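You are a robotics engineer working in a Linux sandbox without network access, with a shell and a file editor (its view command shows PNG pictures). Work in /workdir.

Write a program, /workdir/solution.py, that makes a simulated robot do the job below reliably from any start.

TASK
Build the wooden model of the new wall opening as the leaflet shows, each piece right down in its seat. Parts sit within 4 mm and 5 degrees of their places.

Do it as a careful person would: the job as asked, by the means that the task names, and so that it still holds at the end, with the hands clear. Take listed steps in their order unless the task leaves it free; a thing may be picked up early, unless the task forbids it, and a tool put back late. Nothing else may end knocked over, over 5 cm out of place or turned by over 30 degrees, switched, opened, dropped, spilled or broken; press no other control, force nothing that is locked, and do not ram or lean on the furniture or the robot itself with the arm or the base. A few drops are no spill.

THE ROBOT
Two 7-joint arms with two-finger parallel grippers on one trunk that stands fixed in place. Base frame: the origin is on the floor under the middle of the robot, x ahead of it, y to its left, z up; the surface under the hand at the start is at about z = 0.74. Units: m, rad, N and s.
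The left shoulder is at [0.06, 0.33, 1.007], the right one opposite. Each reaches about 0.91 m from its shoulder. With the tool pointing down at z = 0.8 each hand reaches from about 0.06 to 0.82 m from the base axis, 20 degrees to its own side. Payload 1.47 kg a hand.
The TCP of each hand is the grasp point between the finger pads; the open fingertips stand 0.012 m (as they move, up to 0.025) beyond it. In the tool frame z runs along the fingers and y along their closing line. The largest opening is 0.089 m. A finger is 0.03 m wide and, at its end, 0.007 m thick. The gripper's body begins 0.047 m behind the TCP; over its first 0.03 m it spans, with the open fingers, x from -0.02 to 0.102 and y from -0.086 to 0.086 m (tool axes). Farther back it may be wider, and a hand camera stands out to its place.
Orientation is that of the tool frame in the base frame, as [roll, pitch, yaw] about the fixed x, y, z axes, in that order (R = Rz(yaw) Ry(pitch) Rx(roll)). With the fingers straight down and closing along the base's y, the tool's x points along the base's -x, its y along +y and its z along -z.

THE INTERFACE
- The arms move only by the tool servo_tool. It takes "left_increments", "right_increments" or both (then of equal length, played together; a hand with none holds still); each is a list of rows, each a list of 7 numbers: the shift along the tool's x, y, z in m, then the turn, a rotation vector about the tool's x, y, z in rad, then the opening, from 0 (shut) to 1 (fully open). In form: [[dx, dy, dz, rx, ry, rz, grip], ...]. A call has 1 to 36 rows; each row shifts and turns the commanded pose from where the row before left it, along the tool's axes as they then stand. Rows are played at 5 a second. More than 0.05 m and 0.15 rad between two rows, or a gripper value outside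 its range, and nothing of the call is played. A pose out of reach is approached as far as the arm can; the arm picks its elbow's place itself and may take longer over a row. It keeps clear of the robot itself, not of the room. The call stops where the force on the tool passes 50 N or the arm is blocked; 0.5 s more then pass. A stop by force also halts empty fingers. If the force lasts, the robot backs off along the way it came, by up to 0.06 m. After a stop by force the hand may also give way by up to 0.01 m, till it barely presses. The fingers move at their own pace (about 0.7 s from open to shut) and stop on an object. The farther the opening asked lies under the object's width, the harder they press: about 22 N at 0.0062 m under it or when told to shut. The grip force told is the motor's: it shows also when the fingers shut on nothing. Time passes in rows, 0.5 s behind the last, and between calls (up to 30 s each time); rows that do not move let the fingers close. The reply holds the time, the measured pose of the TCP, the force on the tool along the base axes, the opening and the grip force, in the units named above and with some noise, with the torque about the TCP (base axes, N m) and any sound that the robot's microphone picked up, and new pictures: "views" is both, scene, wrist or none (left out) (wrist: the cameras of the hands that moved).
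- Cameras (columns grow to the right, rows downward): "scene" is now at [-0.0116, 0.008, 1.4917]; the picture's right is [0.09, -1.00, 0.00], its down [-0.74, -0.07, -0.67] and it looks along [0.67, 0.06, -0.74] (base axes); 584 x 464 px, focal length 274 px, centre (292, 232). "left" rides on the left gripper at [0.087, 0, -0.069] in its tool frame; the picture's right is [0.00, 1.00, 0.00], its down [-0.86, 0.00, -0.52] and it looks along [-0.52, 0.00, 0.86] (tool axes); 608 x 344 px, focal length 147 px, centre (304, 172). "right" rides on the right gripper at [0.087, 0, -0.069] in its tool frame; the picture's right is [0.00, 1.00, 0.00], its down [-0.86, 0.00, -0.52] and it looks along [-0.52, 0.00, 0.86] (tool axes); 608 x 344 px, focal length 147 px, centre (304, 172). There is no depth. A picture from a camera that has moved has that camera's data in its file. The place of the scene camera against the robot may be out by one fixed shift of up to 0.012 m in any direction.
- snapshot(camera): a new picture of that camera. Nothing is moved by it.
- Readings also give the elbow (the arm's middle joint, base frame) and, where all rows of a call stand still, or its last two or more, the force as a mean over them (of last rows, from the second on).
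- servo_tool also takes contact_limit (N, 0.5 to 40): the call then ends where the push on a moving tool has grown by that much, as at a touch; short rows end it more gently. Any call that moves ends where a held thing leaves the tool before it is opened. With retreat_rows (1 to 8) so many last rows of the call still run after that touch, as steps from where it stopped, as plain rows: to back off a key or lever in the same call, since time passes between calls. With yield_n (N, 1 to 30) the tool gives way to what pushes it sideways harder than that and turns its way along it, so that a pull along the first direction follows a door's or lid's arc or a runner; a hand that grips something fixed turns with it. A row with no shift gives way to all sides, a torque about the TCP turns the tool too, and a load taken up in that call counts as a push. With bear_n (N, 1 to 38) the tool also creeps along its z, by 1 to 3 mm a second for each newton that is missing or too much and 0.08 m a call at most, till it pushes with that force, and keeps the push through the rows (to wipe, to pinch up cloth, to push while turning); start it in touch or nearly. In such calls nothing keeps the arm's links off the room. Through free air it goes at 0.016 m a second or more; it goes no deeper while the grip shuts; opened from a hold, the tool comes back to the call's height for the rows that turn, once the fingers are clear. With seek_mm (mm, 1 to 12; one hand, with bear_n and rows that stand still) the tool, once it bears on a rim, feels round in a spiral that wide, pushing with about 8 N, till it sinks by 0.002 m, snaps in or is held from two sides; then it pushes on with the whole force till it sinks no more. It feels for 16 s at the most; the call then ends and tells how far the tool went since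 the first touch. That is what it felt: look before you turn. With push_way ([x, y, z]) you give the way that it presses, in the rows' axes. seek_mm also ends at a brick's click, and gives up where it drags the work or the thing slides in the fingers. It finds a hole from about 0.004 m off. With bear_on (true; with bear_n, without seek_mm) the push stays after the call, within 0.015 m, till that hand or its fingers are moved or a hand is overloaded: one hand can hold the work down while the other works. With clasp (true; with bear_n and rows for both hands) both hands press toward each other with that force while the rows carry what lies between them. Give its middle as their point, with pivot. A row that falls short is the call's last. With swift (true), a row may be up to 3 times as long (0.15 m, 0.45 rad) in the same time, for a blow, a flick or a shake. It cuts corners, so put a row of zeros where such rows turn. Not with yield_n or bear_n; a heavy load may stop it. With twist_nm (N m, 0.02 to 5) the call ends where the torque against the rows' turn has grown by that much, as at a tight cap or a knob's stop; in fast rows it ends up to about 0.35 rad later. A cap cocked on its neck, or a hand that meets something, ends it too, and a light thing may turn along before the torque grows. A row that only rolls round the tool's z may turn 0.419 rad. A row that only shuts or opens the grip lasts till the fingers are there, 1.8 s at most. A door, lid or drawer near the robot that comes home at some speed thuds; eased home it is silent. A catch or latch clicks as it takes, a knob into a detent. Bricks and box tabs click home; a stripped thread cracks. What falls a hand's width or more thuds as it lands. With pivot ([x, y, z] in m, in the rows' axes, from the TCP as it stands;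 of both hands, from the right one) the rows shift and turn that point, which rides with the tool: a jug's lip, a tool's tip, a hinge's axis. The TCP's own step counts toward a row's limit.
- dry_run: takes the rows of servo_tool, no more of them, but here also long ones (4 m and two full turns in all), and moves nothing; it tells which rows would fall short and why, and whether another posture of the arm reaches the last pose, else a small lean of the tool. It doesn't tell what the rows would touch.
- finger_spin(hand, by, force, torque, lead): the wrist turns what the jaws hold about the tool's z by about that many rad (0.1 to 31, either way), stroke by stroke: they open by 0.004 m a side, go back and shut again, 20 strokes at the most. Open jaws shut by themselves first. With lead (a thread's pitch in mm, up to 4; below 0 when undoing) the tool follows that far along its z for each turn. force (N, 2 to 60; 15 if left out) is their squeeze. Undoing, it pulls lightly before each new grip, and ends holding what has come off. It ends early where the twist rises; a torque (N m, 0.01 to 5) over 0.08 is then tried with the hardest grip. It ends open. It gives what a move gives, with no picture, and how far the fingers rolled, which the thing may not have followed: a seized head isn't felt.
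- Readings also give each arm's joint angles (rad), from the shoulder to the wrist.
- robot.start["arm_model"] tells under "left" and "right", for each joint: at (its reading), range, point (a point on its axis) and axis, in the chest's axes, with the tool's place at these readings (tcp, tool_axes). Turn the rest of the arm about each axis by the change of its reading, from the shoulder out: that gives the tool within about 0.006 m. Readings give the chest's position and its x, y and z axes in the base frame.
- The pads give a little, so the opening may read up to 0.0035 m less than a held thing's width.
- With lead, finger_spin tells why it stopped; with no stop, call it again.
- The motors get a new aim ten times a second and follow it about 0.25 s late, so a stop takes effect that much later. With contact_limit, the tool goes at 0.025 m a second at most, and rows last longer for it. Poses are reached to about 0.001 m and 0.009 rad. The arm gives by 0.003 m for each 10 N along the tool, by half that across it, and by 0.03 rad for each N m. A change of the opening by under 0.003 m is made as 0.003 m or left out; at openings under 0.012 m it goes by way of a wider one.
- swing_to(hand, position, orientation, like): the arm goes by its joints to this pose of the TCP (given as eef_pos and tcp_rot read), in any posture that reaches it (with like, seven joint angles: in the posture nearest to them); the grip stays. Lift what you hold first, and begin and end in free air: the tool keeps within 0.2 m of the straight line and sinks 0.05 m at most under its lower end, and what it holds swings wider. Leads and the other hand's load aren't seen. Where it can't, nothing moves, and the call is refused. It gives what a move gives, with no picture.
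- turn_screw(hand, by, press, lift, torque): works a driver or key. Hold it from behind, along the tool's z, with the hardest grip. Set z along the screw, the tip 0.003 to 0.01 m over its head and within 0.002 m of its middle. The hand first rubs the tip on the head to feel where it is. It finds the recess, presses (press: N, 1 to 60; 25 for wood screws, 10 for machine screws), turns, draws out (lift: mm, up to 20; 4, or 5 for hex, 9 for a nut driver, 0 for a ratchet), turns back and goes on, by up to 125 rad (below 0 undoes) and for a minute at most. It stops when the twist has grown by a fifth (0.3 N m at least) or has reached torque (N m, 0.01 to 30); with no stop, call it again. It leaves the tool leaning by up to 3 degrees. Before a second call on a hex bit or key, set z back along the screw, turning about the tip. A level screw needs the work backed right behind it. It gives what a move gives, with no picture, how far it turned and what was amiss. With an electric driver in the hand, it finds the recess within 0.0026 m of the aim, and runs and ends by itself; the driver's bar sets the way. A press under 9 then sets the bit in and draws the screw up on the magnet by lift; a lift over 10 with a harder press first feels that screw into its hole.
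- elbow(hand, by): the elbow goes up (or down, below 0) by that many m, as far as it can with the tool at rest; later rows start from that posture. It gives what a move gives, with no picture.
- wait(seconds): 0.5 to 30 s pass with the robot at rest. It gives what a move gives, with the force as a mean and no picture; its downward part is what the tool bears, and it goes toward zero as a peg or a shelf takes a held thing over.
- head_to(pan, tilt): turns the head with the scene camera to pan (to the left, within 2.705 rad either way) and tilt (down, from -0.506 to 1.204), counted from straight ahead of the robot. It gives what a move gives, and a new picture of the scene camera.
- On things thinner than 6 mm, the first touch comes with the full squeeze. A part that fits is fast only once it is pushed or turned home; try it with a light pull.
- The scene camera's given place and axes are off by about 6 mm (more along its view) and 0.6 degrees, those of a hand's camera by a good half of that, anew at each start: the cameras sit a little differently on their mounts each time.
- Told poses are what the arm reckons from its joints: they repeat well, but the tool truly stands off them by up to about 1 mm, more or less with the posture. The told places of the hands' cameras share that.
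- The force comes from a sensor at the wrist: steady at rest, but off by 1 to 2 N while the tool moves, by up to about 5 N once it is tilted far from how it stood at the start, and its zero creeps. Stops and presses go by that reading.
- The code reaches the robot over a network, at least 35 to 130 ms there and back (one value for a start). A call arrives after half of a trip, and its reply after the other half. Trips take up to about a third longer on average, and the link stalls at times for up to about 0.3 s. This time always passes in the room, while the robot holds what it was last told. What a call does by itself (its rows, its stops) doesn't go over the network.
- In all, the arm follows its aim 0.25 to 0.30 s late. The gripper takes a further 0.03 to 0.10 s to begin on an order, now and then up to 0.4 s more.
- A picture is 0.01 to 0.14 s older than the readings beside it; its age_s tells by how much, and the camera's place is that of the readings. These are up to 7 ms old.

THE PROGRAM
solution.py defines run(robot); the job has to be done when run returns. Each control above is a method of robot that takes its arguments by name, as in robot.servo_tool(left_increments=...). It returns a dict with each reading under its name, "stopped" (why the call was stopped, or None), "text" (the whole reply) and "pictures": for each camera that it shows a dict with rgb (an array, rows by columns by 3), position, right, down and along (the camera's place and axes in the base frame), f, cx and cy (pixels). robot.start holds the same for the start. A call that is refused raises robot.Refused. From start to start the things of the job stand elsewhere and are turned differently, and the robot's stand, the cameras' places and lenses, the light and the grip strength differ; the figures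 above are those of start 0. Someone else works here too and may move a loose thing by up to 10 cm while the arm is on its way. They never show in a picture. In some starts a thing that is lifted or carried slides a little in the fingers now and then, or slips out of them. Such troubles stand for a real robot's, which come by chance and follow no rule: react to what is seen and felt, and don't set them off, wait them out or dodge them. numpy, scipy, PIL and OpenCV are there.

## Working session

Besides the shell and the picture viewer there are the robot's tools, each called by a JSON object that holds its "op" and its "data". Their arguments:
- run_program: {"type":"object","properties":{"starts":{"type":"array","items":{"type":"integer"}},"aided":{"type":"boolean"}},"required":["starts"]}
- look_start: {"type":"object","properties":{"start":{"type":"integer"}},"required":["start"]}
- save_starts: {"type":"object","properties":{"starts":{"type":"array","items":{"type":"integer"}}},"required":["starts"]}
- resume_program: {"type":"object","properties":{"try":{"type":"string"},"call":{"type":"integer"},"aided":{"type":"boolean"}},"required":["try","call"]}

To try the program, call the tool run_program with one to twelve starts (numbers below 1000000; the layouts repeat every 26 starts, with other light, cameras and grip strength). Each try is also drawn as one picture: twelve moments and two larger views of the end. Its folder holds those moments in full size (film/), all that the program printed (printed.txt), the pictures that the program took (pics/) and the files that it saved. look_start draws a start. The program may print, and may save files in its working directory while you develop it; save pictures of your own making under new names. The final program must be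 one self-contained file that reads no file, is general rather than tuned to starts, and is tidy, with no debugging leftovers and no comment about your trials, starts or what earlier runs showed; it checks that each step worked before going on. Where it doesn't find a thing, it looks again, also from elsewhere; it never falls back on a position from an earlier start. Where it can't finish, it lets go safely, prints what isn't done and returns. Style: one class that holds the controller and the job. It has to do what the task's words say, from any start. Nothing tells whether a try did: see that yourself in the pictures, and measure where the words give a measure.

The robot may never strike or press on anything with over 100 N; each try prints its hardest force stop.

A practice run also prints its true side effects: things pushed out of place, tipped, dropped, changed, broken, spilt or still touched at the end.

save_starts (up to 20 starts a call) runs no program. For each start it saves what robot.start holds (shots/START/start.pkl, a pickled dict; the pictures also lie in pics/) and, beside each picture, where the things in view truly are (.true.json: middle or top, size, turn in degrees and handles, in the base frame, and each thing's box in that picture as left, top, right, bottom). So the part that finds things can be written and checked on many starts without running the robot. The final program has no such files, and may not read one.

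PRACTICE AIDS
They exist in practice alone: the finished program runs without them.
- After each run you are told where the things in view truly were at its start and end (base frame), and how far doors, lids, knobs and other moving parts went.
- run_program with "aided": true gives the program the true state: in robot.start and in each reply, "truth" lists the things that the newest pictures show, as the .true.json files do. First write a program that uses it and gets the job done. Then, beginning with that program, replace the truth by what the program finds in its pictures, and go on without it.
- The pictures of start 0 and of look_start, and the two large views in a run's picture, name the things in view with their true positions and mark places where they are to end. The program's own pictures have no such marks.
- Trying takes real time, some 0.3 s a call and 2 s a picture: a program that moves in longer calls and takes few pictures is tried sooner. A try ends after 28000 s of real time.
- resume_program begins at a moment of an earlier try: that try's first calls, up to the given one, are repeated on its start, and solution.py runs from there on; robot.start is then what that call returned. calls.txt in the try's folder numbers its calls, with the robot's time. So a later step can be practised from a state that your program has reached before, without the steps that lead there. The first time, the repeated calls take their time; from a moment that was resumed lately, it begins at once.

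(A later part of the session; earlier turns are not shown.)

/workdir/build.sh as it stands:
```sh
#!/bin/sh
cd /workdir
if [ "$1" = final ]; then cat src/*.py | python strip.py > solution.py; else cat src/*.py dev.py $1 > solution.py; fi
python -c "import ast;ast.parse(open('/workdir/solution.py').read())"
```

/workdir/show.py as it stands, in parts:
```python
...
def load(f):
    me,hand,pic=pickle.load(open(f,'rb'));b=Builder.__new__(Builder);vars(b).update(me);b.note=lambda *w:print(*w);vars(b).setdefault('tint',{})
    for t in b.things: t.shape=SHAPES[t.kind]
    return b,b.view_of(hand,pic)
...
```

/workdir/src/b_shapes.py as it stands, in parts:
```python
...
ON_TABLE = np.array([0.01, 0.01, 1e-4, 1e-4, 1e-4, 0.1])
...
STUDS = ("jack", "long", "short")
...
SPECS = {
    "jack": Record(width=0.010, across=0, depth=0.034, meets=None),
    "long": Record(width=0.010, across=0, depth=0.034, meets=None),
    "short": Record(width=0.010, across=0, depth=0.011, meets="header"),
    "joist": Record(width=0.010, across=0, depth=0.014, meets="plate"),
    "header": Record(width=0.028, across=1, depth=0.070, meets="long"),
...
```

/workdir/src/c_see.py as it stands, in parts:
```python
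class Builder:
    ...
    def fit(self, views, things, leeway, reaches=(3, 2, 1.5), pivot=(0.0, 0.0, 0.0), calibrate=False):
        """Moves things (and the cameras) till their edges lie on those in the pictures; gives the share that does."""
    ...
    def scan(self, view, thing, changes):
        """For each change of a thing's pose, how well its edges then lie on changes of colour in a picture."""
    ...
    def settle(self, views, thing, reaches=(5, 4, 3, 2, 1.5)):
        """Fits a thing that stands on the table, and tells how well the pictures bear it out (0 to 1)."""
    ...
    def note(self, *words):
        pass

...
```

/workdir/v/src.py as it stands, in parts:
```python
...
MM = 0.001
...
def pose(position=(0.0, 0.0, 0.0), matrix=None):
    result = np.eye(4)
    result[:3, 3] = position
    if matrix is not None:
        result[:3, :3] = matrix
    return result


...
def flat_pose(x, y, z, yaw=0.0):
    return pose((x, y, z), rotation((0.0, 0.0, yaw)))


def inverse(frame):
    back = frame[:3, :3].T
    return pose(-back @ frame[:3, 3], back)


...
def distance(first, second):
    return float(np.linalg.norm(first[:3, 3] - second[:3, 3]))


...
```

```bash
cd /workdir && cat src/f_job.py dev.py; cat mkresume.py t4.py off.py show.py show3.py zoom.py top.py
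```

```text
    # ---- finding things

    def lookouts(self, hand):
        """Tool poses high over the bench; their differing headings also show how the camera sits on the hand."""
        side = SIDE[hand]
        return [tool_pose((x, y * side, z), heading * side, tilt) for x, y, z, heading, tilt in
                ((0.42, 0.27, 1.10, 0.0, 0.54), (0.74, 0.18, 1.10, -0.25, 0.6), (0.56, 0.04, 1.09, -1.9, 0.3), (0.50, 0.14, 1.09, 1.35, 0.3))]

    def view_from(self, hand, tool):
        self.use(hand)
        self.travel(hand, tool)
        return self.look(hand)

    def survey(self):
        for hand in HANDS:
            self.move(hand, raised(self.aim[hand], max(0.0, 1.12 - self.aim[hand][2, 3])))
        views = [self.view_from(hand, tool) for hand in HANDS for tool in self.lookouts(hand)]
        self.take_stock(views)

    def take_stock(self, views):
        self.base = self.discover(views, "base", least=0.35)
        self.fit(views, [self.base], ON_TABLE, (4, 3, 2), calibrate=True)
        self.rack = self.discover(views, "rack")
        for kind in ("leaflet", "plate", "header") + ("joist",) * len(NOTCHES):
            self.discover(views, kind)
        support = self.fit(views, self.of_kind("base", "rack", "plate", "header", "joist"), ON_TABLE, (2, 2, 1.5, 1.5), calibrate=True)
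        self.tint = {hand: np.median([view.tint for view in views if view.hand == hand], axis=0) for hand in HANDS}
        xs, ys = np.arange(*BENCH[:2], 0.01), np.arange(*BENCH[2:], 0.01)
        bare = cv2.blur(self.plan_view(views, "table", 0.0, xs, ys, unseen=1.0), (3, 3))
        bare[:, :3] = bare[0] = bare[-1] = 0.0
        rows, columns = np.nonzero(bare[::2, ::2] < 0.3)
        balls = np.c_[xs[2 * columns], ys[2 * rows], np.full(len(rows), self.table), np.zeros(len(rows))]
        self.clutter = balls[self.gaps(balls, self.obstacles()) > 0.04, :2]
        self.note("survey", support, self.mount)

    def find_again(self, thing, views):
        """Searches for a thing on the table in the pictures at hand, then from higher up, then from all round."""
        if views and self.search(views, thing, near=True, least=0.7):
            return
        hand = views[0].hand
        views = []
        above = self.within_reach(hand, tool_pose(thing.local[:3, 3], self.bearing(hand, thing.local[:3, 3]), 0.45), 1.09)
        for hand, tool in [(hand, above)] + [(each, tool) for each in (hand, HANDS[1 - HANDS.index(hand)]) for tool in self.lookouts(each)[:3]]:
            views.append(self.view_from(hand, tool))
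            if self.search(views, thing, near=True) or self.search(views, thing):
                return
        raise Trouble("the %s can't be found" % thing.kind)

    def confirm(self, view, thing):
        """Refines the place of a thing on the table. If it is no longer there, finds it and gives False."""
        before = thing.local
        quality = self.settle([view], thing)
        self.note("confirm", thing.kind, quality, (thing.local - before)[:2, 3] * 1000, round(wrap(yaw_of(thing.local) - yaw_of(before)) * 1000))
        if quality > 0.62:
            return True
        thing.local = before
        self.find_again(thing, [view])
        return False

    def refine_seated(self, view, piece):
        """Fits a piece that stands in another, within the play that it has there."""
        leeway = np.array([5e-4, 5e-4, 3e-4, 0.01, 0.01, 0.02] if piece.kind in STUDS else [0.002, 0.002, 0.001, 0.01, 0.005, 0.01])
        before = piece.local
        support = self.fit([view], [piece], leeway)
        change = inverse(before) @ piece.local
        self.note("refine", piece.kind, support, (change[:3, 3] * 1000).round(1), (rotvec(change[:3, :3]) * 1000).round(0))
        return support

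    # ---- handling

    def take(self, plan):
        """Picks a piece up. Gives False if it was not where the plan had it."""
        hand, piece, grip = plan.hand, plan.piece, plan.grip
        self.note("take", piece.kind, hand, plan.cost, math.acos(-grip.tool[2, 2]), yaw_of(grip.swing), grip.tool[:3, 3])
        self.use(hand)
        self.opening[hand] = grip.opening
        hover = raised(self.pick_pose(piece, grip), 0.05)
        self.straighten(hand, hover)
        view = self.view_from(hand, hover)
        if not self.confirm(view, piece.parent or piece):
            return False
        if piece.parent:
            self.refine_seated(view, piece)
        target = self.pick_pose(piece, grip)
        aim = self.aim[hand] @ inverse(self.tool(hand)) @ target
        if self.move(hand, raised(aim, 0.045), raised(aim, 0.002), step=0.005, contact_limit=6):
            raise Trouble("the fingers met something")
        self.steer(hand, target, np.array([(0.0, 0.0, 0.01)]), 0.0008 if piece.parent else 0.002)
        self.set_fingers(hand, 0.0)
        self.note("shut", self.state[hand + "_opening"] * 1000, self.force(hand))
        if abs(self.state[hand + "_opening"] - grip.width) > 0.004:
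            raise Trouble("the fingers missed the %s" % piece.kind)
        self.clasp(hand, piece, grip)
        stopped = self.move(hand, raised(self.aim[hand], 0.035), step=0.005, contact_limit=8)
        if stopped:
            raise Trouble("the %s did not come up: %s" % (piece.kind, stopped))
        return True

    def clasp(self, hand, piece, grip):
        """The pads square a piece and centre it between them."""
        local = inverse(self.tool(hand)) @ self.frame(piece)
        across = local[:3, grip.across]
        axis = np.cross(across, (0.0, math.copysign(1.0, across[1]), 0.0))
        size = max(np.linalg.norm(axis), 1e-9)
        pads = pose((0.0, 0.0, 0.012))
        local = pads @ pose(matrix=rotation(axis / size * math.asin(min(1.0, size)))) @ inverse(pads) @ local
        local[1, 3] = 0.0
        piece.parent, piece.local, piece.grip = hand, local, grip

    def check_grip(self, view, piece):
        leeway = np.array([0.001, 0.001, 0.001, 0.004, 0.004, 0.004])
        across = piece.grip.across
        leeway[across], leeway[3 + across] = 0.0003, 0.005 if piece.kind in STUDS else 0.015
        before = piece.local
        support = self.fit([view], [piece], leeway, pivot=inverse(piece.local)[:3, 3])
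        change = inverse(before) @ piece.local
        self.note("grip", round(support, 2), (change[:3, 3] * 1000).round(1), (rotvec(change[:3, :3]) * 1000).round(0))
        return support

    def key_points(self, piece):
        """The points of a piece that meet its seat first."""
        if piece.kind in STUDS:
            return np.zeros((1, 3))
        end = np.eye(3)[1 - SPECS[piece.kind].across] * piece.shape.high
        return np.array([end, -end])

    def lower(self, hand, piece, goal, depth):
        """Lowers a held piece till it touches, slowly where it enters and where it lands; gives the height left."""
        height = self.frame(piece)[2, 3] - goal[2, 3]
        levels = [height]
        while levels[-1] > -0.002:
            levels.append(levels[-1] - (0.004 if 0.006 < levels[-1] < depth - 0.006 else 0.00125))
        stopped = self.move(hand, *[raised(self.aim[hand], level - height) for level in levels[1:]], contact_limit=5)
        height = self.frame(piece)[2, 3] - goal[2, 3]
        self.note("down", round(height * 1000, 1), self.force(hand), stopped)
        return height

    def release(self, hand, piece, parent):
        frame = self.frame(piece)
        self.set_fingers(hand, piece.grip.width + PLACE_GAP)
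        self.attach(piece, parent, frame)
        self.move(hand, raised(self.aim[hand], 0.05), step=0.015)

    def stow(self, piece, way=None):
        while True:
            plan = self.plan_stowing(piece, way)
            self.note("stow", plan.goal[:2, 3])
            if self.take(plan):
                break
        self.check_grip(self.view_from(plan.hand, raised(plan.goal, 0.025) @ inverse(piece.local)), piece)
        self.move(plan.hand, raised(plan.goal, 0.005) @ inverse(piece.local), step=0.005, contact_limit=3.5)
        self.lower(plan.hand, piece, plan.goal, 0.0)
        self.release(plan.hand, piece, None)
        piece.local = flat_pose(*piece.local[:2, 3], 0.0, yaw_of(piece.local))
        self.confirm(self.look(plan.hand), piece)

    def pull(self, way):
        """Slides the model over the table by its wall, bearing part of its weight so that it doesn't tip."""
        plan = self.plan_pull(way)
        hand = plan.hand
        self.note("pull", hand, plan.cost, plan.grip[:3, 3], plan.roll, plan.stroke[-1])
        self.use(hand)
        self.opening[hand] = 0.06
        hover = raised(self.frame(self.base) @ plan.grip, 0.065)
        self.straighten(hand, hover)
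        if not self.confirm(self.view_from(hand, hover), self.base):
            return
        if self.move(hand, self.frame(self.base) @ plan.grip, step=0.005, contact_limit=6):
            raise Trouble("the fingers met the wall")
        unloaded, start = self.force(hand)[2], self.tool(hand)
        self.set_fingers(hand, 0.0)
        for shift in [np.zeros(3)] * 3 + list(np.diff(plan.stroke, axis=0)):
            lift = np.clip(((4.0 if plan.roll else 8.5) - unloaded + self.force(hand)[2]) / 3000, -0.003, 0.003)
            stopped = self.move(hand, shifted(self.aim[hand], shift + (0.0, 0.0, lift)), step=0.007)
            self.note("  drag", self.force(hand), self.state[hand + "_torque"], self.state[hand + "_opening"] * 1000, (self.tool(hand) - start)[:3, 3] * 1000)
            if stopped or np.linalg.norm(self.force(hand)[:2]) > 16:
                break
        self.base.local = shifted(self.base.local, (self.tool(hand) - start)[:3, 3] * (1, 1, 0))
        self.move(hand, raised(self.aim[hand], start[2, 3] - self.tool(hand)[2, 3]), step=0.002)
        self.set_fingers(hand, 0.06)
        self.move(hand, raised(self.aim[hand], 0.065), step=0.015)
        self.confirm(self.look(hand), self.base)

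    def prepare(self):
        for _ in range(8):
            choice = self.choose_stand()
            if choice.way is None:
                break
            for piece in choice.cleared:
                self.stow(piece, choice.way)
            self.pull(choice.way)
        for piece in self.rehearse(self.base.local)[1]:
            self.stow(piece)

    def aim_frame(self, view, seat):
        """Where a piece is to go, given how the pieces that it meets really stand."""
        frame = self.seat_frame(seat)
        shifts = []
        for piece in [each.piece for each in self.seats if each.piece and each.kind == SPECS[seat.kind].meets]:
            nominal = piece.local
            support = self.refine_seated(view, piece)
            point = piece.shape.high * (0, 0, 1) if piece.kind == "long" else apply(inverse(self.frame(self.base) @ nominal), frame[:3, 3])
            shifts += [apply(piece.local, point) - apply(nominal, point)] * (support > 0.45)
            piece.local = nominal
        x, y, _ = np.mean(shifts, axis=0) if shifts else np.zeros(3)
        if seat.kind == "joist":
            return frame @ flat_pose(x / 2, y / 2, 0.0, x / (2 * SHAPES["joist"].high[1]))
        return frame @ pose((x, y, 0.0))

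    def insert(self, hand, piece, seat):
        depth, obstacles = SPECS[piece.kind].depth, self.obstacles()
        flip = inverse(self.seat_frame(seat)) @ min(self.seat_frames(seat), key=lambda frame: self.place_cost(
            hand, piece.kind, frame @ inverse(piece.local), piece.grip.width, obstacles))
        for offset in RETRIES:
            view = self.view_from(hand, raised(self.seat_frame(seat) @ flip, depth + 0.018) @ inverse(piece.local))
            self.check_grip(view, piece)
            if not self.confirm(view, self.base):
                continue
            goal = self.aim_frame(view, seat) @ pose(offset) @ flip
            entry = raised(goal, depth + 0.003) @ inverse(piece.local)
            self.move(hand, self.aim[hand] @ inverse(self.tool(hand)) @ entry, step=0.008)
            self.steer(hand, entry, apply(piece.local, self.key_points(piece)))
            height = self.lower(hand, piece, goal, depth)
            if height < 0.003:
                break
            self.move(hand, raised(self.aim[hand], depth + 0.012 - height), step=0.005)
        else:
            raise Trouble("the %s won't go into its seat" % piece.kind)
        self.release(hand, piece, self.base)
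        piece.local, piece.seat, seat.piece = seat.local @ flip, seat, piece
        view = self.look(hand)
        self.confirm(view, self.base)
        self.refine_seated(view, piece)
        piece.local = seat.local @ flip

    def install(self, seat):
        for hand in HANDS:
            if self.held(hand):
                return self.insert(hand, self.held(hand), seat)
        plan = self.plan_for(seat)
        if plan.cost == math.inf:
            raise Trouble("no %s within reach" % seat.kind)
        if plan.goal is None:
            self.stow(plan.piece)
        else:
            self.take(plan)

    def finish(self):
        for seat in self.seats:
            while seat.piece is None:
                self.install(seat)
        for hand in HANDS:
            self.park(hand)

    def build(self):
        self.survey()
        self.prepare()
        self.finish()


def run(robot):
    Builder(robot).build()


# ---------------- development only ----------------
import pickle,time,sys,traceback,os
np.set_printoptions(precision=3,suppress=True,linewidth=200)
KIND={'model floor and wall':'base','long model stud':'long','model jack stud':'jack','short model stud':'short','model header':'header','model top plate':'plate','model joist':'joist'}
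class Dev(Builder):
    n=0;shots=0
    def note(self,*w):
        LOG.write('%4d %6.1f '%(self.n,self.state['time_s'])+' '.join(('%.2f'%x if isinstance(x,float) else str(x)) for x in w)+'\n');LOG.flush()
    def call(self,control,**a):
        self.n+=1;r=Builder.call(self,control,**a)
        if r['stopped']: self.note('STOP',r['stopped'].split('; the commanded')[0][:150].replace('the force on the tool changed by as much as was asked','touch'))
        extra={k:x for k,x in r.items() if not any(w in k for w in('eef','tcp_rot','force','torque','opening','joint','elbow','chest','head','time_s','stopped','text','pictures','truth'))}
        if extra: self.note('EXTRA',str(extra)[:300])
        for h in HANDS:
            if h+'_increments' in a and control!='dry_run': TRACE.write('%d %.1f %s rows%d %s q%s el%s F%s w%.1f g%.0f\n'%(self.n,r['time_s'],h[0],len(a[h+'_increments']),r[h+'_eef_pos'],r[h+'_joint angles'],r[h+'_elbow'],r[h+'_wrist_force'],r[h+'_opening']*1000,r[h+'_finger_force']));TRACE.flush()
        return r
    def move(self,hand,*targets,**o):
        r=Builder.move(self,hand,*targets,**o)
        if r=='the arm fell short': self.note('SHORT',[t[:3,3].round(3).tolist() for t in targets[-5:]],self.tool(hand)[:3,3],self.state['text'][:400].replace('\n',' '))
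        return r
    def look(self,hand):
        v=Builder.look(self,hand);self.shots+=1
        me={k:x for k,x in vars(self).items() if k not in('robot','views','recent')};me['state']={k:x for k,x in self.state.items() if k not in('pictures','text')}
        pic=self.state['pictures'][hand]
        pickle.dump((me,hand,dict(pic)),open('look%04d.pkl'%self.n,'wb'))
        for t in self.state.get('truth') or []:
            k=KIND.get(t['name']);c=np.array(t['centre'])
            L=[(np.linalg.norm(apply(self.frame(u),(u.shape.low+u.shape.high)/2)-c),u.number,u) for u in self.of_kind(k)]
            if L:
                d,_,u=min(L)
                if d>.0028 or u.parent in HANDS or t['tilt']>1: self.note('   truth',k,u.number,'held' if u.parent in HANDS else '',((c-apply(self.frame(u),(u.shape.low+u.shape.high)/2))*1000).round(1),'tilt',t['tilt'],'dyaw %.1f'%((t['yaw']-math.degrees(yaw_of(self.frame(u)))+90)%180-90))
        return v
    def survey(self):
        Builder.survey(self);E=[]
        for t in self.state.get('truth') or []:
            L=[np.array(t['centre'])[:2]-self.frame(u)[:2,3] for u in self.of_kind(KIND.get(t['name']))]
            if L: E.append(min(L,key=np.linalg.norm))
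        if E: self.note('calibration',np.mean(E,0)*1000,np.std(E,0)*1000)
    def verdict(self):
        T=[]
        for tilt in (0.85,):
            for t in self.call('head_to',pan=0.0,tilt=tilt).get('truth') or []: T.append(t)
        B=[t for t in T if 'floor' in t['name']]
        if not B: return
        M=self.frame(self.base);out=[]
        for s in self.seats:
            c=apply(M@s.local,(SHAPES[s.kind].low+SHAPES[s.kind].high)/2)
            L=[(np.linalg.norm(t['centre']-c),i) for i,t in enumerate(T) if KIND.get(t['name'])==s.kind]
            out.append('%.0f/%d'%(min(L)[0]*1000,T[min(L)[1]]['tilt']) if L else '?')
        print('seat errors',*out)
def run(robot):
    global LOG,TRACE
    TRACE=open('trace.txt','w');LOG=open('log.txt','w');b=Dev(robot);t0=time.time()
    try: b.build()
    except Exception as e:
        LOG.write(traceback.format_exc());print('EXC',repr(e),traceback.format_exc().splitlines()[-3].strip()[:80])
    try: b.verdict()
    except Exception as e: print(repr(e))
    print('real %.0f s, cpu %.0f, looks %d'%(time.time()-t0,time.process_time(),b.shots))
"""mkresume.py RUN LOOK [code]: solution.py that goes on from the state pickled at that look"""
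import sys,glob,pickle,base64,zlib,os
d=glob.glob('/workdir/runs/'+sys.argv[1]+'*')[0];me,hand,pic=pickle.load(open(f'{d}/look{int(sys.argv[2]):04d}.pkl','rb'))
code=sys.argv[3] if len(sys.argv)>3 else 'self.finish()'
open('/workdir/v/res.py','w').write('''
import base64,zlib
def _init(self,robot):
    self.robot=robot;vars(self).update(pickle.loads(zlib.decompress(base64.b64decode(%r))));self.state.update(robot.start)
    for t in self.things: t.shape=SHAPES[t.kind]
Dev.__init__=_init
def _build(self):
%s
Dev.build=_build
'''%(base64.b64encode(zlib.compress(pickle.dumps(me))),'\n'.join('    '+l for l in code.split('\\n'))))
os.system('/workdir/build.sh v/res.py');print(os.path.basename(d),me['n'])
from top import *
import os
for i in map(int,sys.argv[1:]):
    f=f'v/stock{i}.pkl'
    if not os.path.exists(f):
        b=builder(i);b.take_stock(views(b,survey(i)));pickle.dump({k:v for k,v in vars(b).items() if k!='robot'},open(f,'wb'))
    b=stock(i);t1=time.time();N=[];b.note=lambda *w:N.append(w)
    o=f'{i} {b.base.local[:2,3]} {math.degrees(yaw_of(b.base.local)):.0f}'
    def stow(p,kc=None):
        pl=b.plan_stowing(p,kc);T=b.pick_pose(p,pl.grip);st=b.posture(pl.hand,T).stretch;b.attach(p,None,pl.goal);return f' [{p.kind[0]}{pl.hand[0]} {pl.cost:.1f}'+(f' t{math.acos(-T[2,2]):.1f} s{yaw_of(pl.grip.swing):.1f} st{st:.3f}' if pl.cost>1.5 else '')+']'
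    try:
        for k in range(8):
            N.clear();c=b.choose_stand();o+=' | %.0f'%N[0][1]
            if c.way is None: break
            o+=f' >{b.base.local[:2,3]+c.way[-1,:2]}'
            for p in c.cleared: o+=stow(p,c.way)
            pl=b.plan_pull(c.way);o+=f' pull {pl.hand[0]} a{pl.grip[0,3]:.2f} r{pl.roll} {len(pl.stroke)}/{len(c.way)}';b.base.local=shifted(b.base.local,pl.stroke[-1])
        for p in b.rehearse(b.base.local)[1]: o+=stow(p)
        o+=' final %.1f'%b.rehearse(b.base.local)[0]
    except Trouble as e: o+=' TROUBLE '+str(e)
    print(o,'%.0fs'%(time.time()-t1),flush=True);np.save(f'v/top{i}.npy',top(b,300,str(i)))
import glob,numpy as np,cv2,pickle,math,sys,time
from types import SimpleNamespace as NS
from data import *
src=''.join(open(f).read() for f in sorted(glob.glob('/workdir/src/*.py')))
exec(compile(src,'SRC','exec'),globals())
open('/workdir/v/src.py','w').write(src)
np.set_printoptions(precision=2,suppress=True,linewidth=170)
KIND={'model floor and wall':'base','long model stud':'long','model jack stud':'jack','short model stud':'short','model header':'header','model top plate':'plate','model joist':'joist'}
def builder(i):
    return Builder(NS(start=pickle.load(open(f'/workdir/shots/{i%26}/start.pkl','rb'))))
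def views(b,S):
    V=[]
    for v in S:
        if v['cam']!='scene': b.state.update(v['state']);V.append(b.view_of(v['cam'],v['pic']))
    return V
def seed(b,T):
    st=[t for t in T if 'stud' in t['name']]
    for t in T:
        if t['name'] in KIND and t not in st: b.add(KIND[t['name']],flat_pose(*t['centre'][:2],0,math.radians(t['yaw'])))
    j=[t for t in st if 'jack' in t['name']];c=np.mean([t['centre'] for t in j],0)
    r=b.add('rack',flat_pose(c[0],c[1],0,math.radians(j[0]['yaw'])))
    for k,x,y in RACK_SLOTS: b.add(k,pose((x*MM,y*MM,RACK_DEPTH)),r)
def draw(b,v,s=2,things=None):
    im=cv2.resize((np.clip(v.image,0,1)**(1/2.2)*255).astype(np.uint8),None,fx=s,fy=s,interpolation=cv2.INTER_CUBIC)
    for t in things or b.things:
        P=apply(b.frame(t),t.shape.points);P=P[b.visible(v,P)]
        for u in b.project(v,P)[0]: cv2.circle(im,tuple(int(x) for x in np.round((u+.5)*s-.5)),1 if s>2 else 0,(0,255,255),-1)
    return im
from off import *
def load(f):
    me,hand,pic=pickle.load(open(f,'rb'));b=Builder.__new__(Builder);vars(b).update(me);b.note=lambda *w:print(*w);vars(b).setdefault('tint',{})
    for t in b.things: t.shape=SHAPES[t.kind]
    return b,b.view_of(hand,pic)
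if __name__=='__main__':
    d=glob.glob('/workdir/runs/'+sys.argv[1]+'*')[0];ims=[]
    for n in sys.argv[2:]:
        b,v=load(f'{d}/look{int(n):04d}.pkl');im=draw(b,v,2)[:620,308:908].copy();cv2.putText(im,n,(3,20),0,.7,(255,255,0),2);ims.append(im)
    grid(ims,3)
from show import *
ims=[]
for a in sys.argv[1:]:
    r,n=a.split(':');d=glob.glob('/workdir/runs/'+r)[0];f=min(glob.glob(d+'/look*.pkl'),key=lambda f:abs(int(f[-8:-4])-int(n)))
    b,v=load(f);im=draw(b,v,3)[:750,462:1362].copy();cv2.putText(im,r[4:]+' '+f[-8:-4],(3,20),0,.7,(255,255,0),2);ims.append(im)
grid(ims,2)
from show import *
def look(a):
    r,n=a.split(':');d=glob.glob('/workdir/runs/'+r)[0];f=min(glob.glob(d+'/look*.pkl'),key=lambda f:abs(int(f[-8:-4])-int(n)));return load(f)
def zoom(b,v,P,half=22,s=10,things=(),tag=''):
    u=b.project(v,np.array([P]))[0][0].round().astype(int);x0,y0=u-half
    im=np.pad((np.clip(v.image,0,1)**(1/2.2)*255).astype(np.uint8),((200,200),(200,200),(0,0)))[y0+200:y0+200+2*half,x0+200:x0+200+2*half]
    im=cv2.resize(im,None,fx=s,fy=s,interpolation=cv2.INTER_CUBIC)
    for t in things:
        Q=apply(b.frame(t),t.shape.points);Q=Q[b.visible(v,Q)]
        for q in b.project(v,Q)[0]: cv2.circle(im,tuple(int(x) for x in np.round((q-(x0,y0)+.5)*s-.5)),2,(0,0,255),-1)
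    cv2.putText(im,tag,(3,20),0,.6,(255,0,0),2);return im
from off import *
def top(b,s=420,title=''):
    im=np.full((int(.95*s),int(1.4*s),3),40,np.uint8)
    px=lambda P:np.c_[(0.7-P[:,1])*s,(1.08-P[:,0])*s].round().astype(np.int32)
    for u in px(b.clutter): cv2.circle(im,tuple(map(int,u)),2,(110,110,110),-1)
    C={'white':(255,255,255),'base':(200,150,80),'rack':(150,150,110),'joist':(255,255,0),'header':(255,140,0),'plate':(255,70,70),'leaflet':(120,120,160),'board':(120,120,160)}
    for t in b.things:
        for lo,hi in t.shape.boxes:
            P=apply(b.frame(t),np.array(list(itertools.product(*zip(lo,hi)))))
            cv2.fillConvexPoly(im,cv2.convexHull(px(P)),C['white'] if t.kind=='base' and hi[2]>.2 else C.get(t.kind,(0,255,0)))
    for h in HANDS: cv2.circle(im,tuple(map(int,px(np.array([[.14,.33*SIDE[h]]]))[0])),4,(0,200,255),-1)
    cv2.putText(im,title,(3,20),0,.7,(255,255,0),2);return im
def stock(i):
    b=builder(i);vars(b).update({k:v for k,v in pickle.load(open(f'v/stock{i}.pkl','rb')).items() if k!='note'});return b
if __name__=='__main__': grid([top(stock(int(i)),title=i) for i in sys.argv[1:]],3)
```

```bash
cd /workdir && export OMP_NUM_THREADS=1 OPENBLAS_NUM_THREADS=1 && ls runs | tail -8 && cat > t12.py <<'EOF'
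from show import *
import re
rng=np.random.default_rng(0)
R={}
for d in glob.glob('runs/016*'):
    for line in open(d+'/log.txt'):
        m=re.match(r'\s*(\d+)\s+\S+ confirm (base|rack)',line)
        if not m: continue
        f=f'{d}/look{int(m[1]):04d}.pkl'
        try: b,v=load(f)
        except Exception: continue
        b.note=lambda *w:None
        t=b.base if m[2]=='base' else b.rack
        l0=t.local;s=b.fit([v],[t],ON_TABLE,(5,4,3,2,1.5));l1=t.local;R.setdefault((m[2],0),[]).append(s)
        for dist in (.01,.025,.06):
            a=rng.uniform(0,6.28);t.local=l1@flat_pose(dist*math.cos(a),dist*math.sin(a),0,rng.normal()*dist)
            s=b.fit([v],[t],ON_TABLE,(5,4,3,2,1.5))
            if distance(t.local,l1)>.0015: R.setdefault((m[2],dist),[]).append(s)
for k,x in sorted(R.items()): print(k,len(x),np.percentile(x,[0,5,25,50,75,95,100]))
EOF
python t12.py
```

```text
012_start0
013_start16
013_start6
014_start6
015_start6
016_start0
016_start16
016_start3
('base', 0) 108 [0.64 0.73 0.87 0.94 0.95 0.97 0.98]
('base', 0.01) 45 [0.14 0.21 0.33 0.43 0.51 0.56 0.59]
('base', 0.025) 108 [0.05 0.08 0.14 0.21 0.32 0.44 0.52]
('base', 0.06) 108 [0.04 0.08 0.11 0.15 0.22 0.42 0.54]
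('rack', 0) 27 [0.73 0.74 0.9  0.93 0.94 0.95 0.96]
('rack', 0.01) 10 [0.26 0.28 0.39 0.65 0.81 0.91 0.92]
('rack', 0.025) 27 [0.1  0.16 0.27 0.35 0.52 0.68 0.71]
('rack', 0.06) 27 [0.02 0.03 0.09 0.17 0.22 0.36 0.54]
```

```bash
cd /workdir && python - <<'EOF'
import re
p='src/f_job.py';s=open(p).read()
s=s.replace("""        quality = self.settle([view], thing)
        self.note("confirm\"""","""        quality = self.settle([view], thing) if thing.kind in SPECS else self.fit([view], [thing], ON_TABLE, (5, 4, 3, 2, 1.5))
        self.note("confirm\"""")
s=s.replace("if quality > 0.62:","if quality > 0.6:")
s=s.replace("""        before = piece.local
        support = self.fit([view], [piece], leeway, pivot=inverse(piece.local)[:3, 3])
""","""        before = piece.local
        if piece.kind not in STUDS:
            changes = np.array([pose(np.eye(3)[1 - across] * shift) for shift in np.arange(-20, 21) * MM])
            scores = self.scan(view, piece, changes)
            self.note("scan", scores[20], scores.max(), scores.argmax() - 20)
            if scores.max() > scores[18:23].max() + 0.12:
                piece.local = before @ changes[scores.argmax()]
        support = self.fit([view], [piece], leeway, pivot=inverse(piece.local)[:3, 3])
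""")
open(p,'w').write(s)
EOF
./build.sh && echo ok
```

```text
ok
```

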